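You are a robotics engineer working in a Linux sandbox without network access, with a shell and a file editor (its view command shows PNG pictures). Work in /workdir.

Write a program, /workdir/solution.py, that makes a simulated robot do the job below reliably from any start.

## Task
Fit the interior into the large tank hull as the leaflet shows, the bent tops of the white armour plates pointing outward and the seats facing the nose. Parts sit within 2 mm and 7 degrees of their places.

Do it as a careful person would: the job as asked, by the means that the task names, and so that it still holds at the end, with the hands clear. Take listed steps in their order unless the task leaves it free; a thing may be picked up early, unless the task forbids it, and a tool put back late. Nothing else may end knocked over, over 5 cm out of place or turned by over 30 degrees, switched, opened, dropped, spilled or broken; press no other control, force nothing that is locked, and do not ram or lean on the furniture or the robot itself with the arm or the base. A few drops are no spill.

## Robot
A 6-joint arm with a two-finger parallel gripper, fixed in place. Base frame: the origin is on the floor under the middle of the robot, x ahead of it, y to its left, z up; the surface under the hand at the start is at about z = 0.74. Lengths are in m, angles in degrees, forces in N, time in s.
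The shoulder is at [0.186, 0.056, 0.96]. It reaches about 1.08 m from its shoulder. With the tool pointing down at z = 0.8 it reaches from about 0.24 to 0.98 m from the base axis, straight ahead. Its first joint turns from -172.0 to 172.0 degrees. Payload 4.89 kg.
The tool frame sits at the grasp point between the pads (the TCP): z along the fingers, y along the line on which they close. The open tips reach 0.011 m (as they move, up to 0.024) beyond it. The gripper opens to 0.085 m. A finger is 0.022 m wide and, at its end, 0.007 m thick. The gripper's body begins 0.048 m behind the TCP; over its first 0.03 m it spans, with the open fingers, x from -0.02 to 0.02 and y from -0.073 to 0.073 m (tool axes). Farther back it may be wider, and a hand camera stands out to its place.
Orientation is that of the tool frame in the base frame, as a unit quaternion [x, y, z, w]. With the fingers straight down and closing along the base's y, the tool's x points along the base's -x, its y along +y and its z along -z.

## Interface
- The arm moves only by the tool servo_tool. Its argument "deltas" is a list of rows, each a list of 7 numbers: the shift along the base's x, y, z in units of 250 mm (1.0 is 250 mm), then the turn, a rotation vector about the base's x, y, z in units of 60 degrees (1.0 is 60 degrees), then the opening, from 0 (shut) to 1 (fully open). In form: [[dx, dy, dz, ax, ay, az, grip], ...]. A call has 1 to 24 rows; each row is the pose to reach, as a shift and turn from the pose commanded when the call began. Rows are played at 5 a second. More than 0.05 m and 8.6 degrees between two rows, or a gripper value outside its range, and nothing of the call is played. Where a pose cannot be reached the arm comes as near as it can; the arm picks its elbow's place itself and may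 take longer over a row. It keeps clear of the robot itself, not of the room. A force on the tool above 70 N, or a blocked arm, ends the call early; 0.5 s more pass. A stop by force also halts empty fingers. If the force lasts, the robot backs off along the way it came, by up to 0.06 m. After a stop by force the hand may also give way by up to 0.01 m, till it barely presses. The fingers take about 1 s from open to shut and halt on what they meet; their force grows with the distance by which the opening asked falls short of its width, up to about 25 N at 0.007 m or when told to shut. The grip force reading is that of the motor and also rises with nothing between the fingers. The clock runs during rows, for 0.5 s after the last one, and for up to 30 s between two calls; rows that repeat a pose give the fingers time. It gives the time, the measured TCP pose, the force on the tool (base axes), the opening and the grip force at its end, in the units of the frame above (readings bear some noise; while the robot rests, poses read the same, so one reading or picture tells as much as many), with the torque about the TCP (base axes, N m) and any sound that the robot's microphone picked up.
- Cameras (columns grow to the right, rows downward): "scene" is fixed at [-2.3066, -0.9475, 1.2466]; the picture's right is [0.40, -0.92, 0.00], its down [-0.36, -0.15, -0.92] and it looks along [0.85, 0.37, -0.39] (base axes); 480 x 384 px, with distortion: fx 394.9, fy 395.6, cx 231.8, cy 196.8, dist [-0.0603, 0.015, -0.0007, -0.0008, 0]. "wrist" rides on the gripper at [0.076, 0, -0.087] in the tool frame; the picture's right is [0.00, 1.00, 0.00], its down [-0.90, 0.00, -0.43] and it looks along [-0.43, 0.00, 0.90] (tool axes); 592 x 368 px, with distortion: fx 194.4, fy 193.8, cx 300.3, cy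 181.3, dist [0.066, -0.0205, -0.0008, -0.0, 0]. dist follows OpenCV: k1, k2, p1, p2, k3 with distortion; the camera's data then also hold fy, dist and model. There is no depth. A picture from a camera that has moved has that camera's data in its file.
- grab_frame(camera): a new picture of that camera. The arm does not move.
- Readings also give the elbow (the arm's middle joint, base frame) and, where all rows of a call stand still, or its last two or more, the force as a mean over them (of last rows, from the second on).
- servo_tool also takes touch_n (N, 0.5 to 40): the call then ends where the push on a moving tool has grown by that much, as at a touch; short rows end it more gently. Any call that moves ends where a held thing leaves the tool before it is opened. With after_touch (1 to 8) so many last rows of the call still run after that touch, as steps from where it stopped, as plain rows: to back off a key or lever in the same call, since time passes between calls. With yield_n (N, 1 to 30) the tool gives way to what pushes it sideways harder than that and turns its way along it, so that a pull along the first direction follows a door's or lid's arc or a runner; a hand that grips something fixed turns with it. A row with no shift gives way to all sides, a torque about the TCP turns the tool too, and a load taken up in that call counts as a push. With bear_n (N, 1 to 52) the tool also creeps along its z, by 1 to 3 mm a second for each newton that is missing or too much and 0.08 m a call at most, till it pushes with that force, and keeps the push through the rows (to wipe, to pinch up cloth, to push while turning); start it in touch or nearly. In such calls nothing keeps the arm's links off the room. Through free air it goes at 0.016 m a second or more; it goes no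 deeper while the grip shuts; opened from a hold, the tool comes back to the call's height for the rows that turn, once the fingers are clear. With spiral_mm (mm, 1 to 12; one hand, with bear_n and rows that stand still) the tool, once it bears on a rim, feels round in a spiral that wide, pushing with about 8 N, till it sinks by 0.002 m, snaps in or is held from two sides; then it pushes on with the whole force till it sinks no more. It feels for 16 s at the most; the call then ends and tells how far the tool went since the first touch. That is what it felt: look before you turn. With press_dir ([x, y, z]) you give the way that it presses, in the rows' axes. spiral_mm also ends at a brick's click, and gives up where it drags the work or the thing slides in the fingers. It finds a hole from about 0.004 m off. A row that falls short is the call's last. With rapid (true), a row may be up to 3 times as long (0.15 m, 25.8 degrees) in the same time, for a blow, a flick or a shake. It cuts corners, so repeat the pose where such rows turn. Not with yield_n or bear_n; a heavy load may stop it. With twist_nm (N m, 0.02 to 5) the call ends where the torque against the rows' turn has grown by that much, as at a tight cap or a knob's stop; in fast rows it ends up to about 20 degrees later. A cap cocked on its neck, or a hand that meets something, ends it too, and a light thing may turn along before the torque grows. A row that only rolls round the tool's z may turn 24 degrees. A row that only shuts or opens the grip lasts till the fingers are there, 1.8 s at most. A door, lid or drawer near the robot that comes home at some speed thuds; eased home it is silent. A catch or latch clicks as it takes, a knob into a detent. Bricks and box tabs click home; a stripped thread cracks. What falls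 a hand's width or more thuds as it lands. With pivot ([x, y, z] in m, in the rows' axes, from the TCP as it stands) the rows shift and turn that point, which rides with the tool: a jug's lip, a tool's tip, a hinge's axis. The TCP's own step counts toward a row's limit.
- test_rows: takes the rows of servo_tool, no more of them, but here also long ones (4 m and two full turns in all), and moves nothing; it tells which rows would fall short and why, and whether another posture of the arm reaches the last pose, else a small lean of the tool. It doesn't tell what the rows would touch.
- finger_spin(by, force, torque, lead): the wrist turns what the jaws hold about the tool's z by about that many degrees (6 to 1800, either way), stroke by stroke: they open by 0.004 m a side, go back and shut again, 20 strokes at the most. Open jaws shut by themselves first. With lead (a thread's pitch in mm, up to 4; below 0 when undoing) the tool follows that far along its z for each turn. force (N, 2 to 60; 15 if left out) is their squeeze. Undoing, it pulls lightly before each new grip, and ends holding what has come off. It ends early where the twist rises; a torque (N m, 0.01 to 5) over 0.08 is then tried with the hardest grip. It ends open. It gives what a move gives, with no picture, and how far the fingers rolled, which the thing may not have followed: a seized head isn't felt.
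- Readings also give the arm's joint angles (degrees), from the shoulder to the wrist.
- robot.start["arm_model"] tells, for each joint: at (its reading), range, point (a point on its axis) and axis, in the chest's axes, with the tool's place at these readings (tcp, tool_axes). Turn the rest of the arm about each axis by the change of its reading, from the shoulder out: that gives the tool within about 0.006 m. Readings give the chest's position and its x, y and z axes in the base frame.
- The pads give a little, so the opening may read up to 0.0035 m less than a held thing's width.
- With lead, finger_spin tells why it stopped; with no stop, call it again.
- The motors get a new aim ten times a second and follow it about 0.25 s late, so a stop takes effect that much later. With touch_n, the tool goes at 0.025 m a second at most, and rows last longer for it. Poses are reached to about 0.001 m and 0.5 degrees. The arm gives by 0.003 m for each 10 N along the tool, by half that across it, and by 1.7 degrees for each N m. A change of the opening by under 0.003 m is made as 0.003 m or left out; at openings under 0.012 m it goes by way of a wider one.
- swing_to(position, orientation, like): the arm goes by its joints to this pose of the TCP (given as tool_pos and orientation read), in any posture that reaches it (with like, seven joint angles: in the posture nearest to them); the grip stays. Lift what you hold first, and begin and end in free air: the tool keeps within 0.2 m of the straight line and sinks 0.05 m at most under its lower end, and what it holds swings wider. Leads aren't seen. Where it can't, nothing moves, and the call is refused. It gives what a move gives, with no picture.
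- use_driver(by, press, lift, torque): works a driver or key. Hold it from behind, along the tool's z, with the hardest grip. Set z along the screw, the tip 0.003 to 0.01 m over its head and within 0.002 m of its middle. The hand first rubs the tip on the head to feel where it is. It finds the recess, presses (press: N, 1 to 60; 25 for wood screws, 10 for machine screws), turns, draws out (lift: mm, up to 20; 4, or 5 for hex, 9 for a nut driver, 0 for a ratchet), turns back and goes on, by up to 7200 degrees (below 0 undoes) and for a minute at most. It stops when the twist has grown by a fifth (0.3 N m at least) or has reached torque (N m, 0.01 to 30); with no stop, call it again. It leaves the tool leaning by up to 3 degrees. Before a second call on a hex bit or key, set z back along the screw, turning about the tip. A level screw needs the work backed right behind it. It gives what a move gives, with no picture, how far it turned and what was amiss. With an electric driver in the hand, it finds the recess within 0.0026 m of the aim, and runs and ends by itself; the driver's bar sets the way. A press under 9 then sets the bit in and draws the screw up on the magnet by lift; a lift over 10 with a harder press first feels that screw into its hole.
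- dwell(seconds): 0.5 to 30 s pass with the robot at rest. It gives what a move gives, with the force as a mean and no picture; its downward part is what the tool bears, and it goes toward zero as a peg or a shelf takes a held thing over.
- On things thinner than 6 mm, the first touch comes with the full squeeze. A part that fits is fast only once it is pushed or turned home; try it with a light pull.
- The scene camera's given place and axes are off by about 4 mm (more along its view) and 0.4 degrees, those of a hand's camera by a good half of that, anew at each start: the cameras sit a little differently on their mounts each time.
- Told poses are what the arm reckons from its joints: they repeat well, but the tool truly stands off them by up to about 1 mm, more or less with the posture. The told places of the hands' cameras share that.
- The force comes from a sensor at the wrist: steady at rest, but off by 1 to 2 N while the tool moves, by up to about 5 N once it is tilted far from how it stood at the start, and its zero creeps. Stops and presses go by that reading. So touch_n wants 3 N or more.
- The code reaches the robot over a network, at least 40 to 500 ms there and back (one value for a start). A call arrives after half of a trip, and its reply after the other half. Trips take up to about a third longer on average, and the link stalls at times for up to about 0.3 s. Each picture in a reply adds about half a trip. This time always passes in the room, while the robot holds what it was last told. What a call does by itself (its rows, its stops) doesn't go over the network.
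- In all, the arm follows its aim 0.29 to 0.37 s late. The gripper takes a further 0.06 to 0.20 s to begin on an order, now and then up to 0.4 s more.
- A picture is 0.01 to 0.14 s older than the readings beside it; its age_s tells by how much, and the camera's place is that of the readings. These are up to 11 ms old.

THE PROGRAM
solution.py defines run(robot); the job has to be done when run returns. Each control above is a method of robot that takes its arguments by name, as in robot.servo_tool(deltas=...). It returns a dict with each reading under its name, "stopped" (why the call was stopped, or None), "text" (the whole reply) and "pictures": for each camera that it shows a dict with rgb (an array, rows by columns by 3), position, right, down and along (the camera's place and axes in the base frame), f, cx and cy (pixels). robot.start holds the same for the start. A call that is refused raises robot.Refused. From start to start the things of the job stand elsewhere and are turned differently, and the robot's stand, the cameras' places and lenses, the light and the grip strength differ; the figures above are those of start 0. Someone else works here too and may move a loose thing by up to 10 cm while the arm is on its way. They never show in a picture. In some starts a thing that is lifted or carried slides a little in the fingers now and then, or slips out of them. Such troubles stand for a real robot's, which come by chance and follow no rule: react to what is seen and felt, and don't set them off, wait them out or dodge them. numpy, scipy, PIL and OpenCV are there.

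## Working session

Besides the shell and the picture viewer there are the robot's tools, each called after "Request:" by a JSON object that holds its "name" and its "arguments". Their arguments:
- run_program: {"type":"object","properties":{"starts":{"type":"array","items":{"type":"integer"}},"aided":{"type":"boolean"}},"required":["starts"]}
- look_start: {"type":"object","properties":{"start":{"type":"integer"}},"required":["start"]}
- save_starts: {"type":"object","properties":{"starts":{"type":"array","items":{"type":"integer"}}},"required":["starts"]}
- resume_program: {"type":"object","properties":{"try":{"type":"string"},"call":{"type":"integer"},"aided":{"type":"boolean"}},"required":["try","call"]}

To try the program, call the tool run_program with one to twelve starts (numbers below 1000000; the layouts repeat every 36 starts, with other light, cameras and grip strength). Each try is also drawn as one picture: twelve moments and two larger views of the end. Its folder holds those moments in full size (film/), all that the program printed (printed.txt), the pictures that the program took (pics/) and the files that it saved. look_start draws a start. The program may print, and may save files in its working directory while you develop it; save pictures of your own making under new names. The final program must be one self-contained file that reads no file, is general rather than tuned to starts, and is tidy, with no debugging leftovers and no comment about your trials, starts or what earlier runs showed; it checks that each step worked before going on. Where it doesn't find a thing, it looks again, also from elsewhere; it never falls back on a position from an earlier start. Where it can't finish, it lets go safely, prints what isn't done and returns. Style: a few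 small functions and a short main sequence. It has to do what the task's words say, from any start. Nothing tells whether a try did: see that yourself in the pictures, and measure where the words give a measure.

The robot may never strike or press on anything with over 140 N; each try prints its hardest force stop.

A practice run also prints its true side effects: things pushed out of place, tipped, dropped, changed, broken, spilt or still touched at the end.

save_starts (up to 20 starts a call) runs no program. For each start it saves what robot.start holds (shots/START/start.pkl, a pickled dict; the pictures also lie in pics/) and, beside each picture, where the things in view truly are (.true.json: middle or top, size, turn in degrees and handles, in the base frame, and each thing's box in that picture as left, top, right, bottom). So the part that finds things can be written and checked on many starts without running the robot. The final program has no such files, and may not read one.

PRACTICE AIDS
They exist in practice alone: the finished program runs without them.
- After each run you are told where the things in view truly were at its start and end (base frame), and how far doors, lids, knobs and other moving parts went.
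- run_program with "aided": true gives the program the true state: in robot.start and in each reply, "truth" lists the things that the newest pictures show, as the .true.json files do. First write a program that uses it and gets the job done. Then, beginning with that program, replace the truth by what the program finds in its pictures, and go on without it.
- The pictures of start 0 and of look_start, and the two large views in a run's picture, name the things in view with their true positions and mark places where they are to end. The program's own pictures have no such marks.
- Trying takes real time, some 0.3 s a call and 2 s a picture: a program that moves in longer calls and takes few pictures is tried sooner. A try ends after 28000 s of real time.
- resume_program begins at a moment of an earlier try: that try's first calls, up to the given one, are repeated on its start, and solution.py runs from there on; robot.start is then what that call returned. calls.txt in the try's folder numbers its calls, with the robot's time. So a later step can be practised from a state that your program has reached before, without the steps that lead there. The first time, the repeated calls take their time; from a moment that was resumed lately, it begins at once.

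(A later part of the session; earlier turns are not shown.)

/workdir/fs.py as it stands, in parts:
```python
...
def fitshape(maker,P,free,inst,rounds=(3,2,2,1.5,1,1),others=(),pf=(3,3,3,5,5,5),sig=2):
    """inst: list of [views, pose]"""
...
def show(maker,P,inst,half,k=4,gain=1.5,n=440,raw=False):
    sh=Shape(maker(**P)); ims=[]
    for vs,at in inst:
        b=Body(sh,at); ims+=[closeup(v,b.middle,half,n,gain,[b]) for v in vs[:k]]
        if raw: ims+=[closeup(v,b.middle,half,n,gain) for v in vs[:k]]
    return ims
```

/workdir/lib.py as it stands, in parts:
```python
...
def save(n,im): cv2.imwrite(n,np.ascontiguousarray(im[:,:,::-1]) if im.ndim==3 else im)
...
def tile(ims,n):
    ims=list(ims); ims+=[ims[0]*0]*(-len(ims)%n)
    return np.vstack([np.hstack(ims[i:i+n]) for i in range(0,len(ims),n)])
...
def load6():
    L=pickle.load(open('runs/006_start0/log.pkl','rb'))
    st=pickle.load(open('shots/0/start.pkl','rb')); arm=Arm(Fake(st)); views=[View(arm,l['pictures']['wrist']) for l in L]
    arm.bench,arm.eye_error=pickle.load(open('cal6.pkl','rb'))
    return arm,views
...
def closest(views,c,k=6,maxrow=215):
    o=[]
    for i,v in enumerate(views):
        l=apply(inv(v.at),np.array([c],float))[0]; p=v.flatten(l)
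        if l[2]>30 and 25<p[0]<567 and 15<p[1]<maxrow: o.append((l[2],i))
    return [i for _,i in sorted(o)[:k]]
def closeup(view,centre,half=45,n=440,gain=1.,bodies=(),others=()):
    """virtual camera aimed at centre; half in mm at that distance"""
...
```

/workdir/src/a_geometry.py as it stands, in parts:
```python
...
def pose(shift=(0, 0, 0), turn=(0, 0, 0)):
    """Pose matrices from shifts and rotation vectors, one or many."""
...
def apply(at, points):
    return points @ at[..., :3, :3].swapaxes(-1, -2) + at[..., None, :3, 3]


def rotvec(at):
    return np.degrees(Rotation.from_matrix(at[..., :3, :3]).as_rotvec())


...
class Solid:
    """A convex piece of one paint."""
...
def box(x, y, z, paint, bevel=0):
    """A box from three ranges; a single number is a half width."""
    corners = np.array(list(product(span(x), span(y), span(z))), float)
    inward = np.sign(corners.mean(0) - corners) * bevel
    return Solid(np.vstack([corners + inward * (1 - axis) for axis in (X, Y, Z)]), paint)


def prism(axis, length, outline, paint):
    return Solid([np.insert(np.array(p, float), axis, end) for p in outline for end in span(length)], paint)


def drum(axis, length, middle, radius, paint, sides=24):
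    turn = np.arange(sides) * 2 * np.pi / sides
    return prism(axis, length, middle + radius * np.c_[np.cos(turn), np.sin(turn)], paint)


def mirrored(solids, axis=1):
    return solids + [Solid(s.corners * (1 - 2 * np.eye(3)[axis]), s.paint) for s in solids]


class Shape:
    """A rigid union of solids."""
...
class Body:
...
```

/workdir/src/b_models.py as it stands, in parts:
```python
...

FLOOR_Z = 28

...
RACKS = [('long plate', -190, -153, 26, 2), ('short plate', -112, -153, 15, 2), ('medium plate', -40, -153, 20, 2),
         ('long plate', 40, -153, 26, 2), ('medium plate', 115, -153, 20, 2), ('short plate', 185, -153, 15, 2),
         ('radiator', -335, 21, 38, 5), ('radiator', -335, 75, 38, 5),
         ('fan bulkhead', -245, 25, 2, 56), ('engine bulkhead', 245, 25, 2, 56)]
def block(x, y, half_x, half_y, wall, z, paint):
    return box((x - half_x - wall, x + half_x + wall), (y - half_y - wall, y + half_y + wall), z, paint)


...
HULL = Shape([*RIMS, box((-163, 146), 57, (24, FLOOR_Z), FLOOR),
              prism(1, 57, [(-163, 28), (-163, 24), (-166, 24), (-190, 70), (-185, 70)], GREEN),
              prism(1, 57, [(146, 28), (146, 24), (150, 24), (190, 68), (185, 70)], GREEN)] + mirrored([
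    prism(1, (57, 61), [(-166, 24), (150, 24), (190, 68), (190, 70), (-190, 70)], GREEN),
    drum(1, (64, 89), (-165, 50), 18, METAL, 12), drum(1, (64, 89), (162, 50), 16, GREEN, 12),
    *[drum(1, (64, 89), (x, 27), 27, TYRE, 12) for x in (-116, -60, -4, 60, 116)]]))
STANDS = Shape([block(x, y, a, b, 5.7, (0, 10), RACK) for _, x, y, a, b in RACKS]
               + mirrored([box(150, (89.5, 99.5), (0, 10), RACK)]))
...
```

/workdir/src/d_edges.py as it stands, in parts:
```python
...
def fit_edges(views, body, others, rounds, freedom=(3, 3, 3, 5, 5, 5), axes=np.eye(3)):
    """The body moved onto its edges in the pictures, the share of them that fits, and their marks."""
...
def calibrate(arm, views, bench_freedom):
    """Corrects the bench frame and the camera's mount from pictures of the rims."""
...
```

View /workdir/v/a.png

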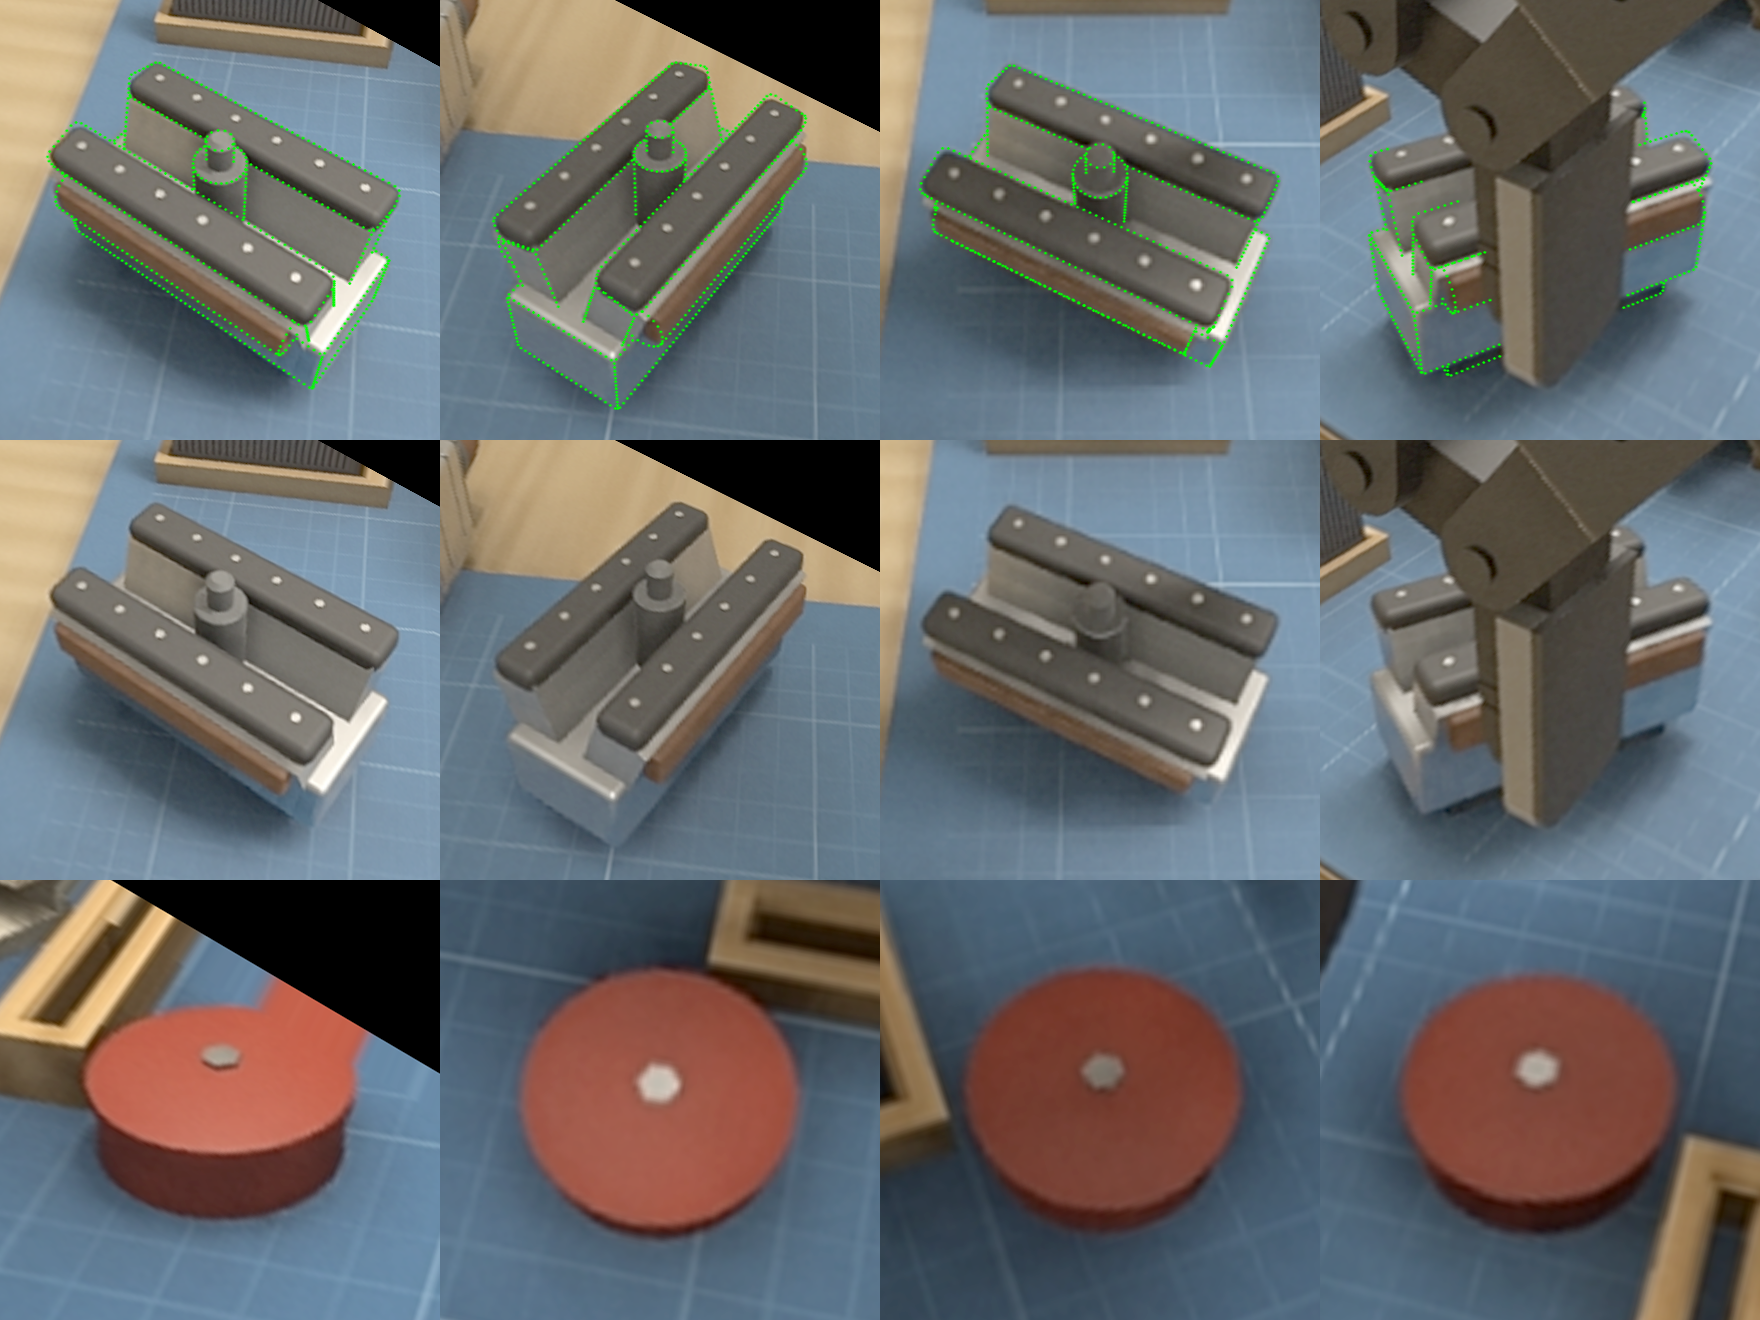

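```bash
cd /workdir && cat > t.py <<'E'
from fs import *
arm,views=load6()
def turned(solids,at): return [Solid(apply(at,s.corners),s.paint) for s in solids]
def engine(ca,cb,c0,c1,pr,pz,qr,qz,bl,bw,bh,by,ba,hl,hw,hh,el,e0,e1,e2):
    return [box(32, 12, (0, c0), DARK), box(ca, cb, (c0, c1), METAL,.8),
               drum(2, (c1, pz), (0, 0), pr, DARK, 16), drum(2, (pz, qz), (0, 0), qr, GREY, 12)] + mirrored(
        turned([box(bl,bw,(-5,bh),METAL),box(hl,hw,(bh,bh+hh),DARK,1.2),box(el,(bw,e0),(e1,e2),BROWN)],pose((0,by,30),-ba*X)))
P=dict(ca=40,cb=16,c0=8,c1=30,pr=6,pz=52,qr=3,qz=59,bl=35,bw=7,bh=15,by=9,ba=17,hl=35,hw=6,hh=6,el=32,e0=11,e1=4,e2=12)
inst=[[[views[i] for i in (14,23,44,18,17,15,16,19,20,12,13,21)],pose((-337.9,-88.4,0),153*Z)]]
P=fitshape(engine,P,list(P),inst,(3,2,2,1.5,1,1),pf=(3,3,.01,.01,.01,3))
inst[0][0]=[views[i] for i in (14,23,17,12)]
ims=show(engine,P,inst,55,4,gain=1.8)
def cleaner(r,z0,h,d):
    return [drum(2,(z0,h),(0,0),r,RED,32),drum(2,(h,h+d),(0,0),2.4,METAL,6)]
c=(208,-126.3,6); inst=[[[views[i] for i in closest(views,c,8)],pose((208,-126.3,0))]]
P=dict(r=17,z0=0,h=11,d=2); P=fitshape(cleaner,P,list(P),inst,pf=(3,3,.01,.01,.01,3)); ims+=show(cleaner,P,inst,28,4,1.3)
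def stands(w,h,z0): return [block(x, y, a, b, w, (z0, h), RACK) for _, x, y, a, b in RACKS]
inst=[[views[12:],np.eye(4)]]; fitshape(stands,dict(w=5.7,h=10,z0=0),'w h z0',inst,(2,1.5,1),pf=(1,1,.01,.01,.01,1),others=[Body(HULL)])
for c,h in (((296.4,-1.1,22),35),((449.2,-98.6,14),35)):
    ims+=[closeup(views[i],c,h,gain=2) for i in closest(views,c,4)]
save('v/a.png',tile(ims,4))
E
python3 t.py
```

```text
{'ca': 39.83, 'cb': 15.69, 'c0': 8.31, 'c1': 28.69, 'pr': 6.0, 'pz': 51.58, 'qr': 3.03, 'qz': 58.88, 'bl': 34.88, 'bw': 4.77, 'bh': 13.57, 'by': 13.77, 'ba': 0.98, 'hl': 35.69, 'hw': 5.69, 'hh': 6.25, 'el': 32.57, 'e0': 8.91, 'e1': 2.71, 'e2': 11.33} share 0.79 med 0.21
   [-337.95  -88.04   -0.  ] [  0.01   0.   152.69]
{'r': 17.05, 'z0': 1.4, 'h': 9.88, 'd': 2.92} share 0.78 med 0.22
   [ 207.98 -125.99    0.  ] [-0.    0.   -0.96]
{'w': 5.53, 'h': 9.03, 'z0': -0.93} share 0.78 med 0.20
   [-0.03  0.12  0.03] [ 0.02 -0.02  0.01]
```

View /workdir/v/a.png

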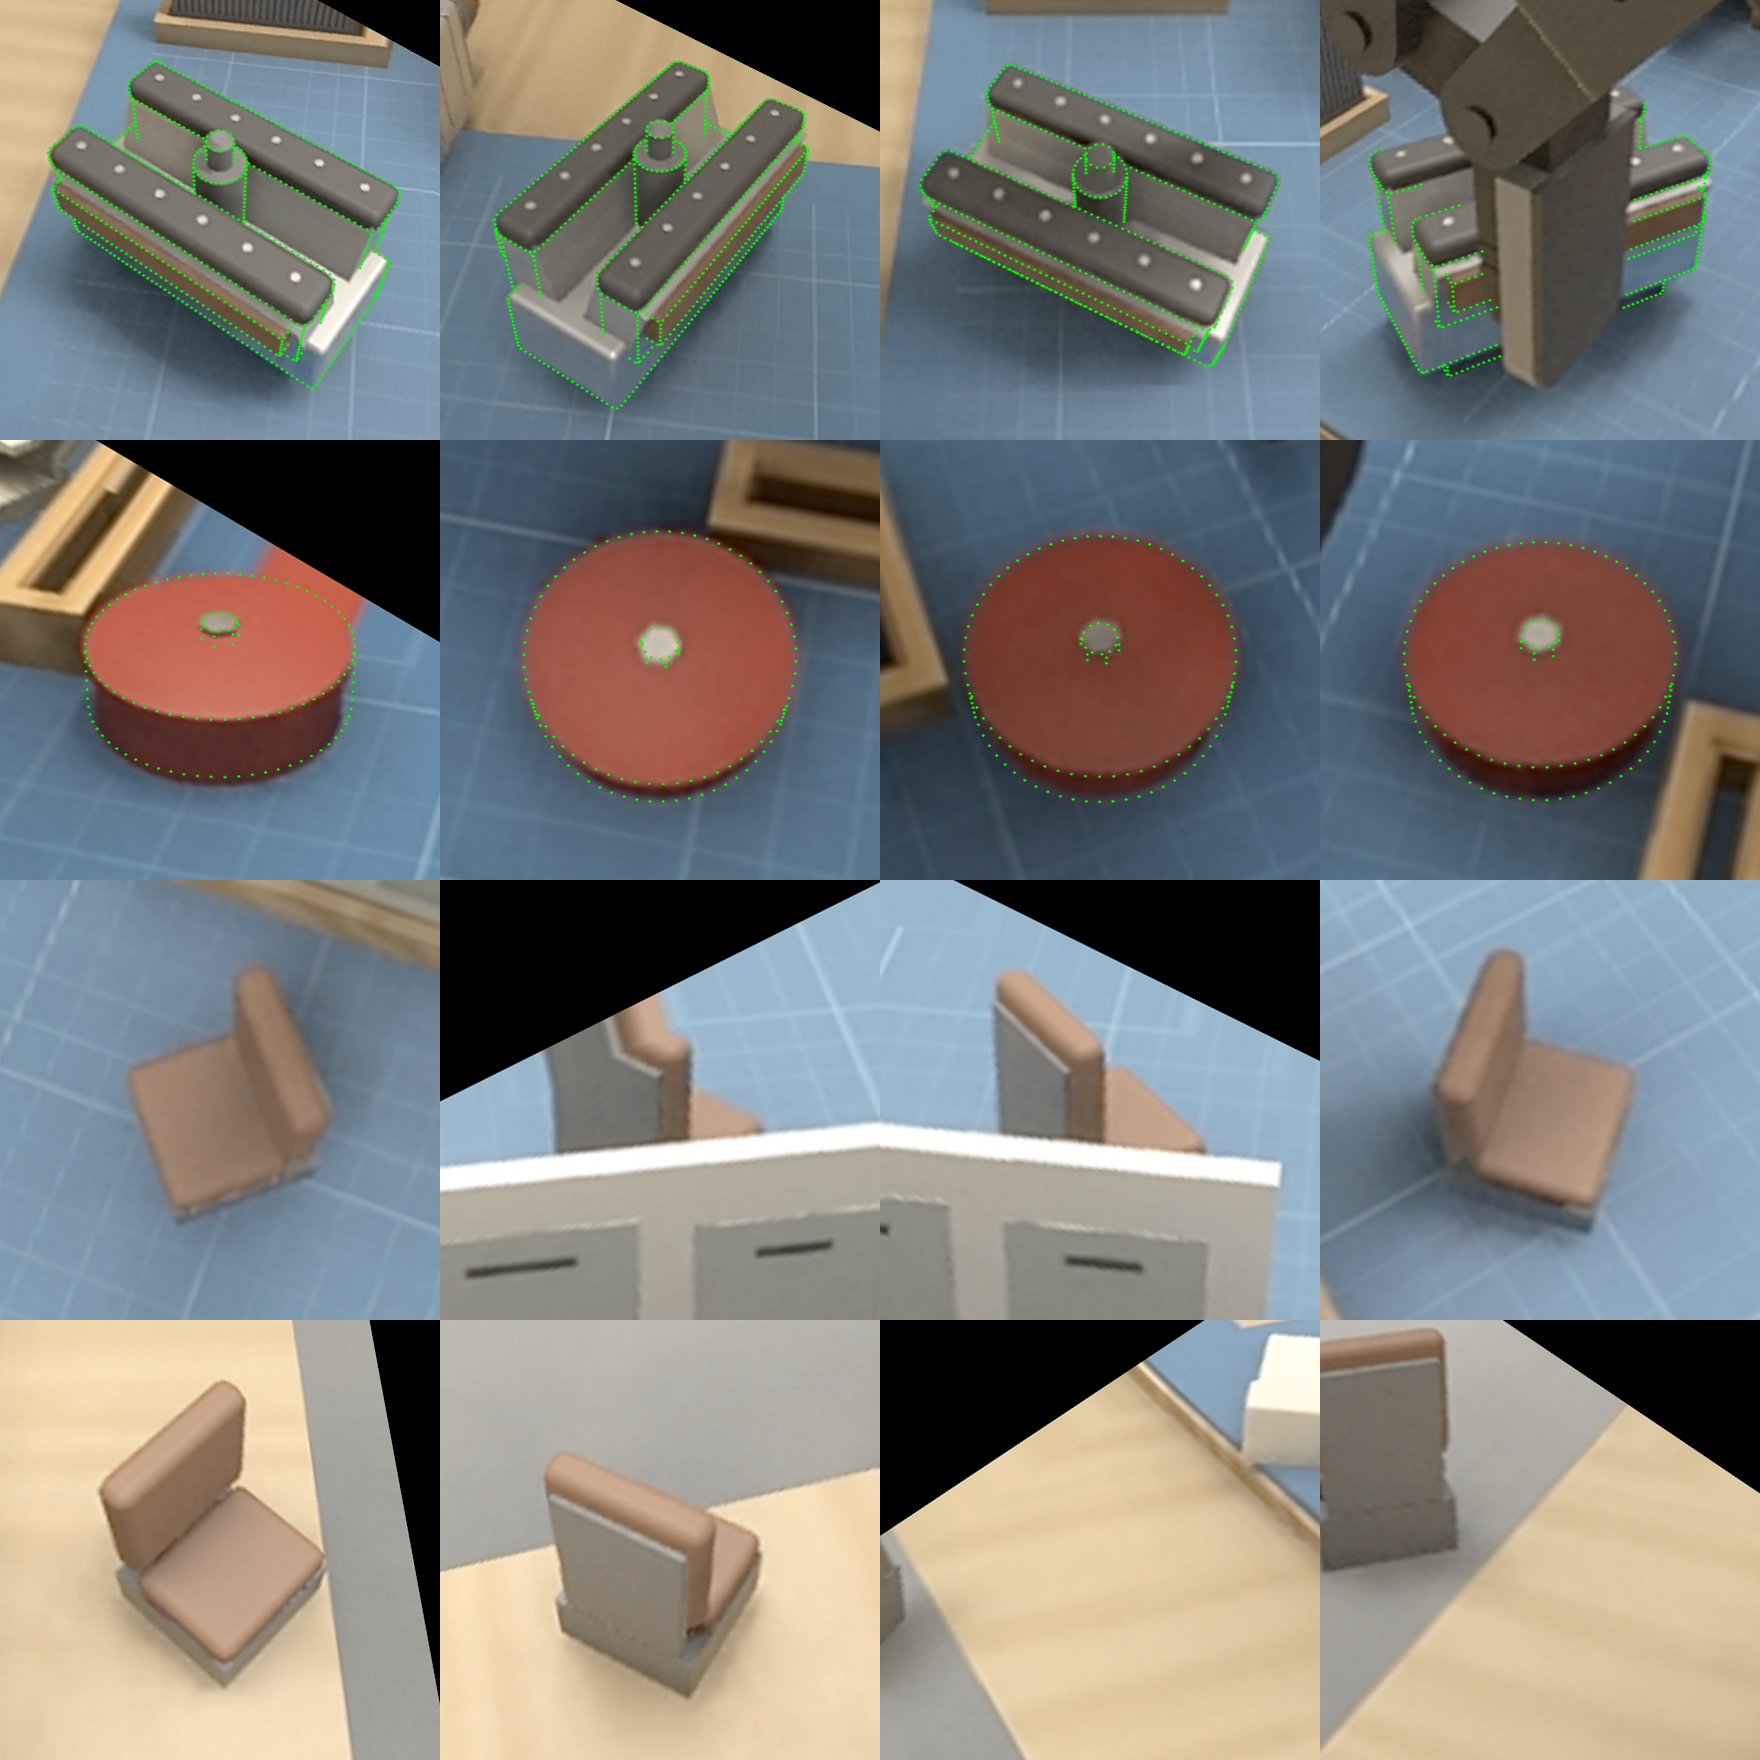

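```bash
cd /workdir && sed -i 's/FLOOR_Z = 28/FLOOR_Z = 29/; s/(-163, 28)/(-163, 29)/; s/(146, 28)/(146, 29)/' src/b_models.py && cat > t.py <<'E'
from fs import *
arm,views=load6()
ok=[views[i] for i in (0,1,3,4,5,6,7,8,9,10,11)]
print(calibrate(arm,ok,(5,5,.01,2)),arm.bench[:3,3],rotvec(arm.bench),arm.eye_error[:3,3],rotvec(arm.eye_error))
pickle.dump((arm.bench,arm.eye_error),open('cal6.pkl','wb'))
def engine(ca,cb,c0,c1,pz,qz,bl,y0,y1,y2,y3,z2,z3,hl,h0,h1,h2,h3,el,e0,e1,e2):
    return [box(32, 12, (0, c0), DARK), box(ca, cb, (c0, c1), METAL),
               drum(2, (c1, pz), (0, 0), 6, DARK, 16), drum(2, (pz, qz), (0, 0), 3, GREY, 12)] + mirrored([
        prism(0,bl,[(y0,c1),(y1,c1),(y3,z3),(y2,z2)],METAL),box(hl,(h0,h1),(h2,h3),DARK,1.2),box(el,(17,e0),(e1,e2),BROWN)])
P=dict(ca=39.5,cb=15.5,c0=9,c1=30,pz=52.5,qz=60,bl=35,y0=3,y1=15,y2=8,y3=21,z2=46,z3=44,hl=35.7,h0=8,h1=19.5,h2=45,h3=51,el=32.5,e0=23,e1=33.5,e2=42)
inst=[[[views[i] for i in (14,23,44,18,17,15,16,19,20,12,13,21)],pose((-337.9,-88.4,0),153*Z)]]
P=fitshape(engine,P,list(P),inst,(2,2,1.5,1,1),pf=(3,3,.01,.01,.01,3))
inst[0][0]=[views[i] for i in (14,23,17,12)]
ims=show(engine,P,inst,55,4,gain=1.8)
def seat(h0,x0,x1,w,h1,p0,pw,ph,b0,b1,bw,bz,bh):
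    return [box(13, 13, (0, h0), DARK), box((p0, b0), pw, (h0, ph), DARK),
             box((x0, x1), w, (h0, h1), BROWN, 1.1), box((b0, b1), bw, (bz, bh), BROWN, 1.1)]
P=dict(h0=9,x0=-9,x1=13,w=12.5,h1=14,p0=-13,pw=11,ph=40,b0=-11.5,b1=-6,bw=12,bz=13,bh=44)
inst=[[[views[i] for i in (50,51,49)],pose((296.4,-1.1,0),-49*Z)],[[views[i] for i in (34,35,36,32,33)],pose((449.2,-98.6,-8),-47*Z)]]
ims+=show(seat,P,inst,35,2,2)
P=fitshape(seat,P,list(P),inst,(3,2,2,1.5,1,1),pf=(3,3,.01,.01,.01,3))
ims+=show(seat,P,inst,35,2,2)
for c,h in (((388.2,120.6,8),40),((448.3,61.9,2),40)):
    ims+=[closeup(views[i],c,h,gain=2) for i in closest(views,c,2)]
save('v/a.png',tile(ims,4))
E
python3 t.py
```

```text
(np.float64(0.23535584226808326), 11) [ 445.45 -516.34  748.  ] [  -0.     -0.   -135.04] [-0.1   2.46  2.47] [-0.27 -0.16 -0.04]
{'ca': 39.43, 'cb': 15.41, 'c0': 9.56, 'c1': 30.0, 'pz': 52.58, 'qz': 59.86, 'bl': 34.96, 'y0': 2.97, 'y1': 16.45, 'y2': 8.19, 'y3': 21.09, 'z2': 46.21, 'z3': 44.08, 'hl': 35.67, 'h0': 8.35, 'h1': 19.73, 'h2': 44.53, 'h3': 50.82, 'el': 32.6, 'e0': 22.84, 'e1': 33.79, 'e2': 42.21} share 0.84 med 0.21
   [-338.    -88.      0.01] [  0.01   0.   152.67]
{'h0': 1.09, 'x0': -9.14, 'x1': 13.06, 'w': 11.41, 'h1': 18.15, 'p0': -12.91, 'pw': 10.68, 'ph': 40.13, 'b0': -12.06, 'b1': -6.25, 'bw': 12.65, 'bz': 17.22, 'bh': 43.33} share 0.67 med 0.23
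   [296.82  -0.84   0.  ] [  0.    0.  -49.5]
   [449.59 -98.8   -8.  ] [  0.     0.   -46.67]
```

View /workdir/v/a.png

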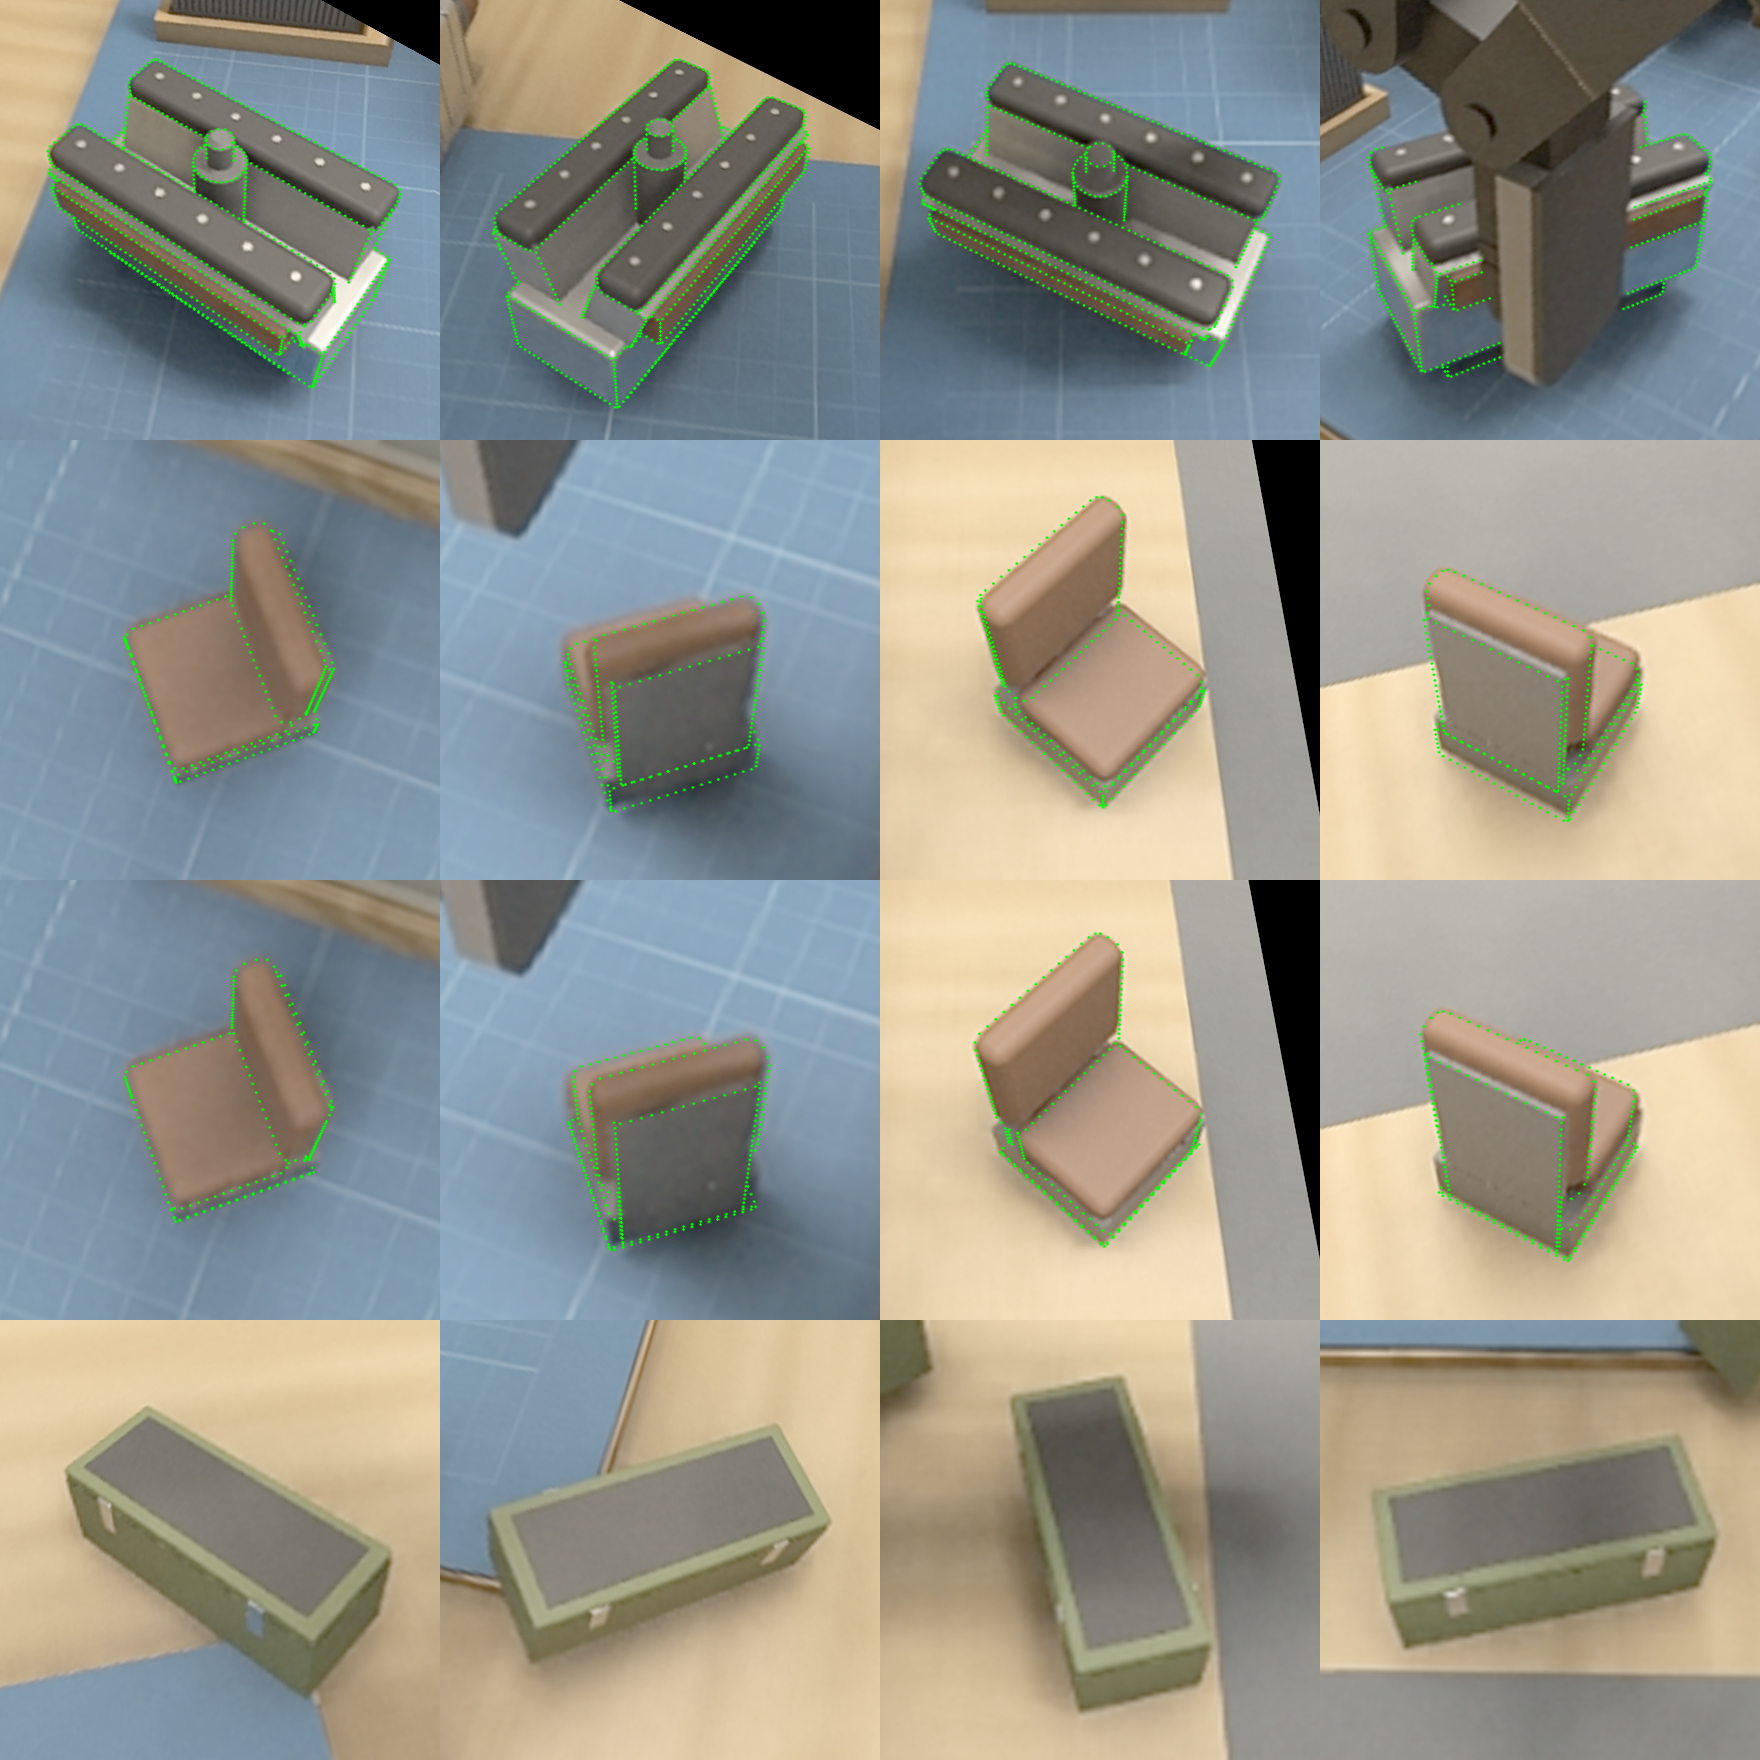

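```bash
cd /workdir && cat > t.py <<'E'
from fs import *
arm,views=load6()
def seat(h0,x0,x1,w,h1,p0,pw,ph,b0,b1,bw,bz,bh):
    return [box(13, 13, (0, h0), DARK), box((p0, b0), pw, (h0, ph), DARK),
             box((x0, x1), w, (h0, h1), BROWN, 1.1), box((b0, b1), bw, (bz, bh), BROWN, 1.1)]
P=dict(h0=12,x0=-8,x1=13,w=12,h1=18,p0=-13,pw=11,ph=40,b0=-11.8,b1=-6,bw=12.8,bz=18,bh=44)
inst=[[[views[i] for i in (50,51,49)],pose((296.4,-1.1,0),-49*Z)],[[views[i] for i in (34,35,36,32,33)],pose((449.2,-98.6,-8),-47*Z)]]
P=fitshape(seat,P,'h0 x0 x1 w h1 pw ph b1 bw bz bh',inst,(1.5,1,1),pf=(3,3,.01,.01,.01,3),sig=.5)
ims=show(seat,P,inst[1:],35,2,2)
def locker(a,b,h,c,d): return [box(a, b, (0, h), OLIVE), box(c, d, (h, h+.4), DARK)]
P=dict(a=11,b=28,h=20.5,c=8.5,d=25.5)
inst=[[[views[i] for i in (41,42,40,43)],pose((448.3,61.9,-8),-167*Z)]]
P=fitshape(locker,P,list(P),inst,pf=(3,3,.01,.01,.01,3)); ims+=show(locker,P,inst,40,2,2)
for c,h in (((-190,-159.8,28),45),((172,-196.3,6),42),((-223.3,-126.6,6),40)):
    ims+=[closeup(views[i],c,h,gain=.7) for i in closest(views,c,4)]
save('v/a.png',tile(ims,4))
E
python3 t.py
```

```text
{'h0': 12.1, 'x0': -7.97, 'x1': 12.85, 'w': 12.13, 'h1': 18.23, 'pw': 10.67, 'ph': 40.19, 'b1': -6.27, 'bw': 12.69, 'bz': 17.37, 'bh': 43.86} share 0.66 med 0.25
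   [296.92  -0.84   0.  ] [ -0.    -0.   -49.25]
   [449.62 -98.81  -8.  ] [  0.     0.   -46.47]
{'a': 10.89, 'b': 27.86, 'h': 20.59, 'c': 8.6, 'd': 25.06} share 0.93 med 0.21
   [448.93  62.12  -8.  ] [  -0.     -0.   -166.52]
```

View /workdir/v/a.png

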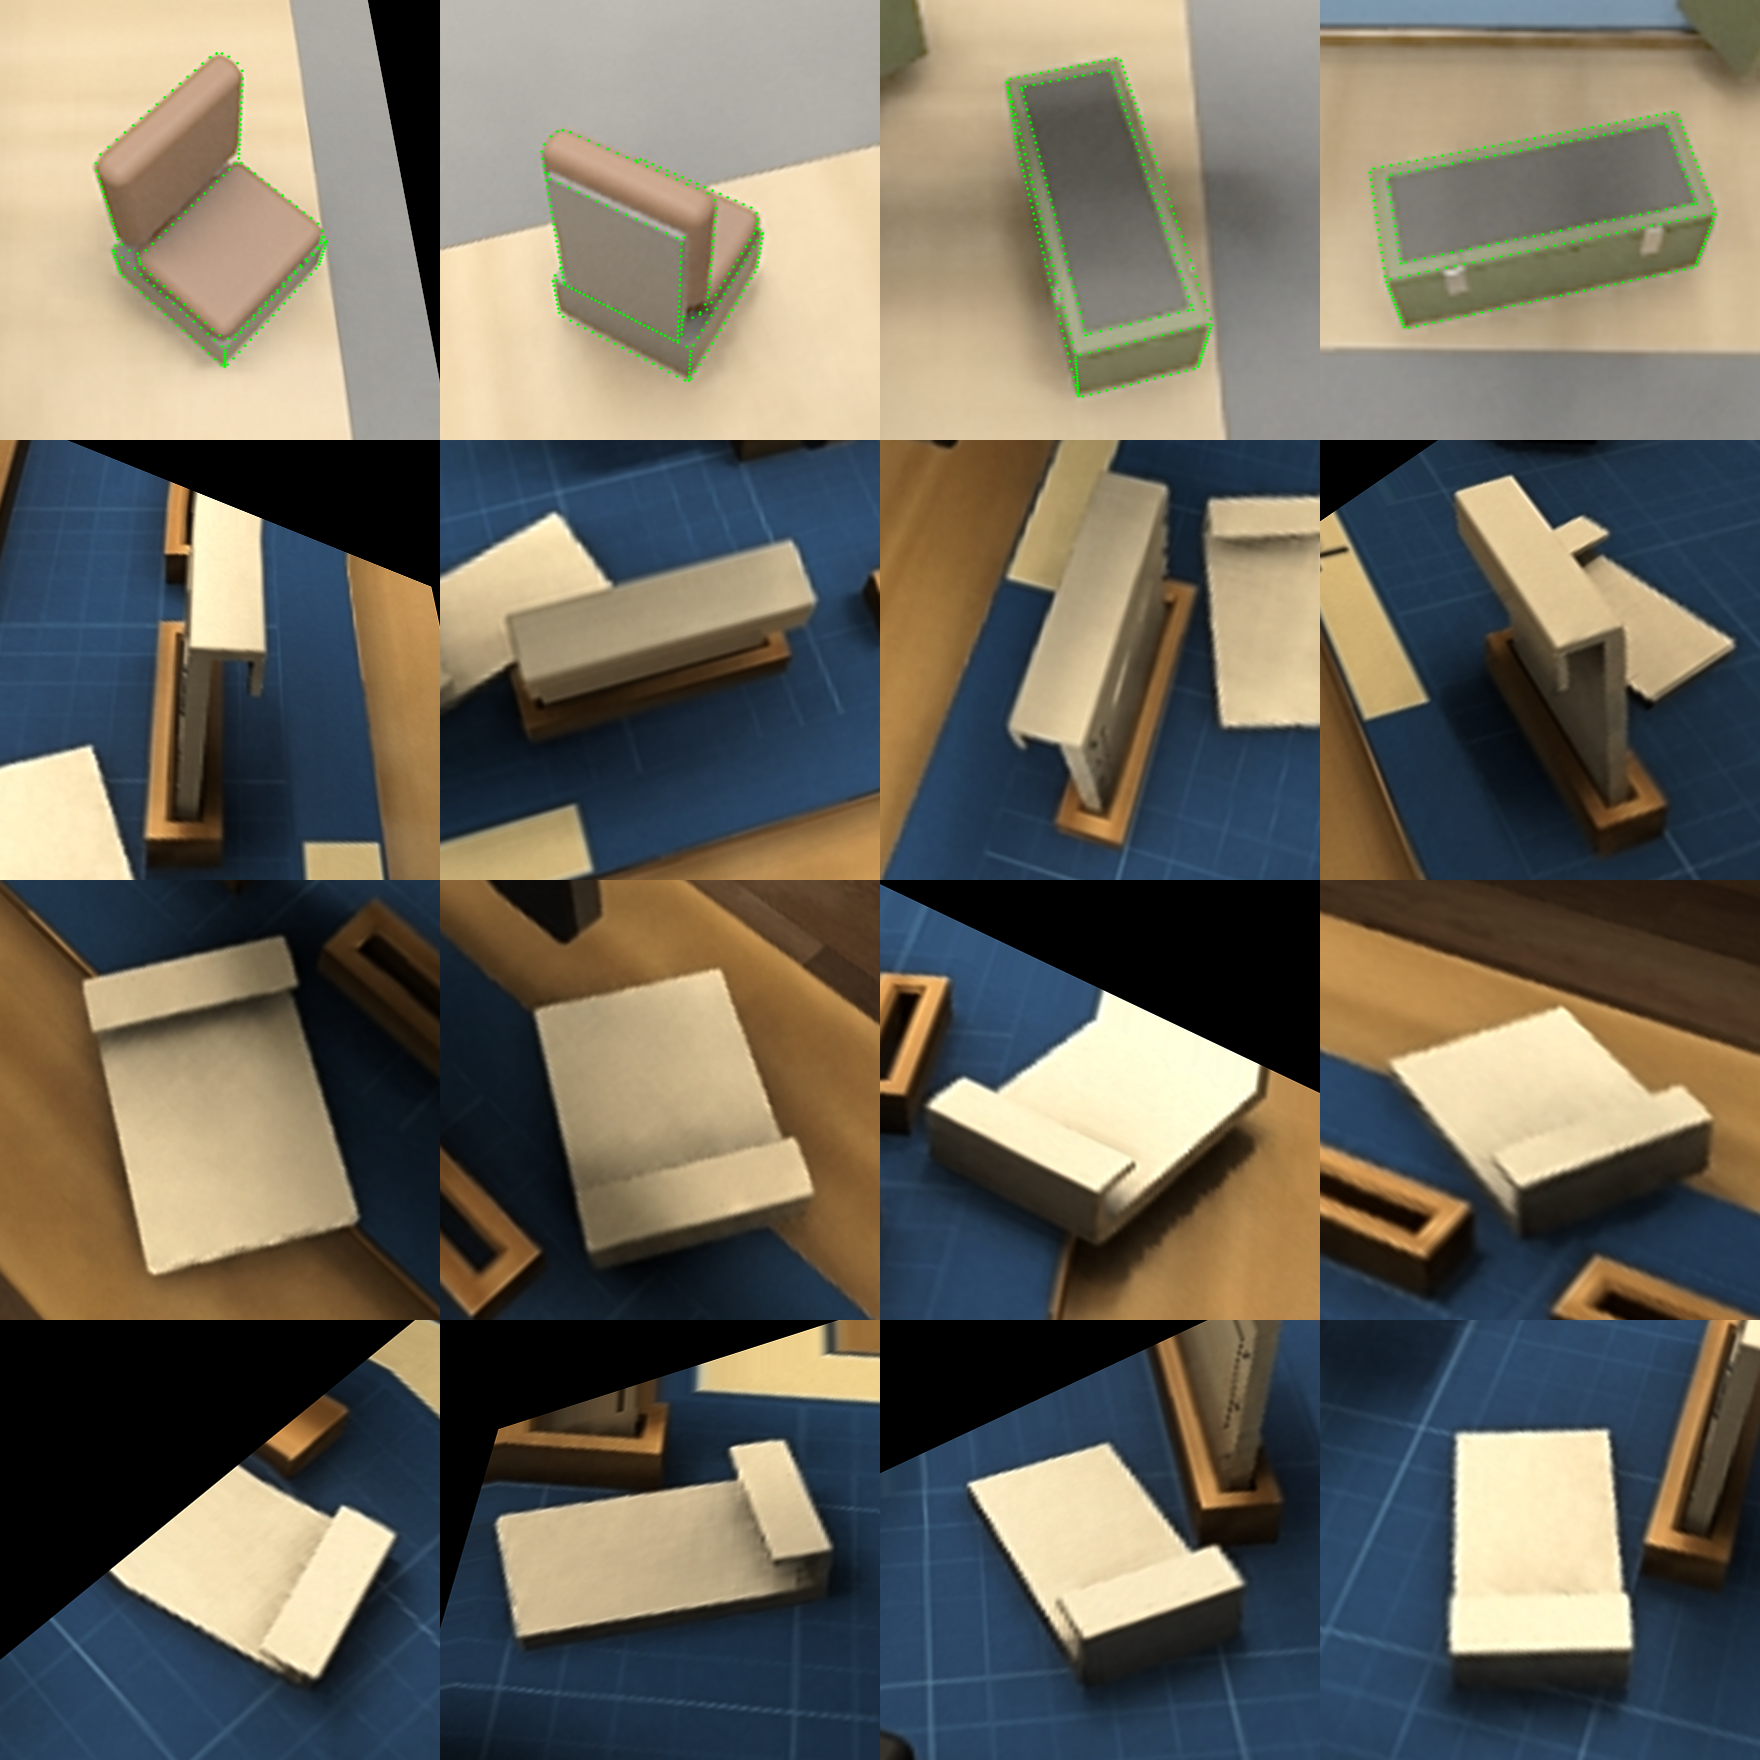

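```bash
cd /workdir && cat > t.py <<'E'
from fs import *
arm,views=load6()
def mk(half):
    def plate(e,t,h,k,w,l,m):
        return [box(half+e, t, (0, h), WHITE), box(half+e, (t, w), (h-k, h), WHITE), box(half+e, (w-m, w), (h-l, h-k), WHITE)]
    return plate
P0=dict(e=0,t=2,h=56,k=1.5,w=11,l=10,m=1.5); ims=[]
c=(-190,-159.8,28); c2=(39.8,-146.2,28)
inst=[[[views[i] for i in closest(views,c,8)],pose((-190,-153,0),4*X)@pose(turn=180*Z)],[[views[i] for i in closest(views,c2,8)],pose((40,-153,0),-4*X)]]
P=fitshape(mk(26),P0,list(P0),inst,(2,2,1.5,1,1),others=[Body(STANDS)],sig=1); ims+=show(mk(26),P,inst,45,2,.8)
for half,c,y in ((20,(172,-196.3,6.5),-121),(15,(-223.3,-126.6,6.5),-72)):
    best=None
    for yy in (y,y+180):
        at=pose(c,yy*Z)@pose(turn=90*X)@pose((0,-4.5,-28)); vs=[views[i] for i in closest(views,c,6)]
        r=fit_edges(vs,Body(Shape(mk(half)(**P0)),at),[Body(STANDS)],[(3,0),(2,0),(1,0)])
        if best is None or r[1]>best[1]: best=r
    inst=[[vs,best[0].at]]; P=fitshape(mk(half),P0,list(P0),inst,(2,1.5,1,1),others=[Body(STANDS)],sig=1); ims+=show(mk(half),P,inst,42,2,.8)
for c,h in (((-335,21,28),55),((-245,25,27),70)):
    ims+=[closeup(views[i],c,h,gain=1.8) for i in closest(views,c,4)]
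save('v/a.png',tile(ims,4))
E
python3 t.py
```

```text
{'e': -0.08, 't': 2.05, 'h': 55.92, 'k': -0.0, 'w': 10.77, 'l': 10.45, 'm': 1.66} share 0.67 med 0.16
   [-190.18 -152.65   -0.02] [  0.24  -6.94 179.85]
   [  39.95 -153.09   -0.13] [-4.68  0.    0.02]
{'e': 0.07, 't': 1.75, 'h': 55.75, 'k': 0.1, 'w': 10.84, 'l': 10.85, 'm': 0.13} share 0.80 med 0.20
   [ 196.13 -211.16    1.89] [ 52.24 -91.3  -91.2 ]
{'e': 0.06, 't': 2.02, 'h': 55.78, 'k': -0.04, 'w': 10.75, 'l': 10.74, 'm': -0.05} share 0.88 med 0.14
   [-196.51 -117.27    1.77] [ 76.59 -55.43 -55.89]
```

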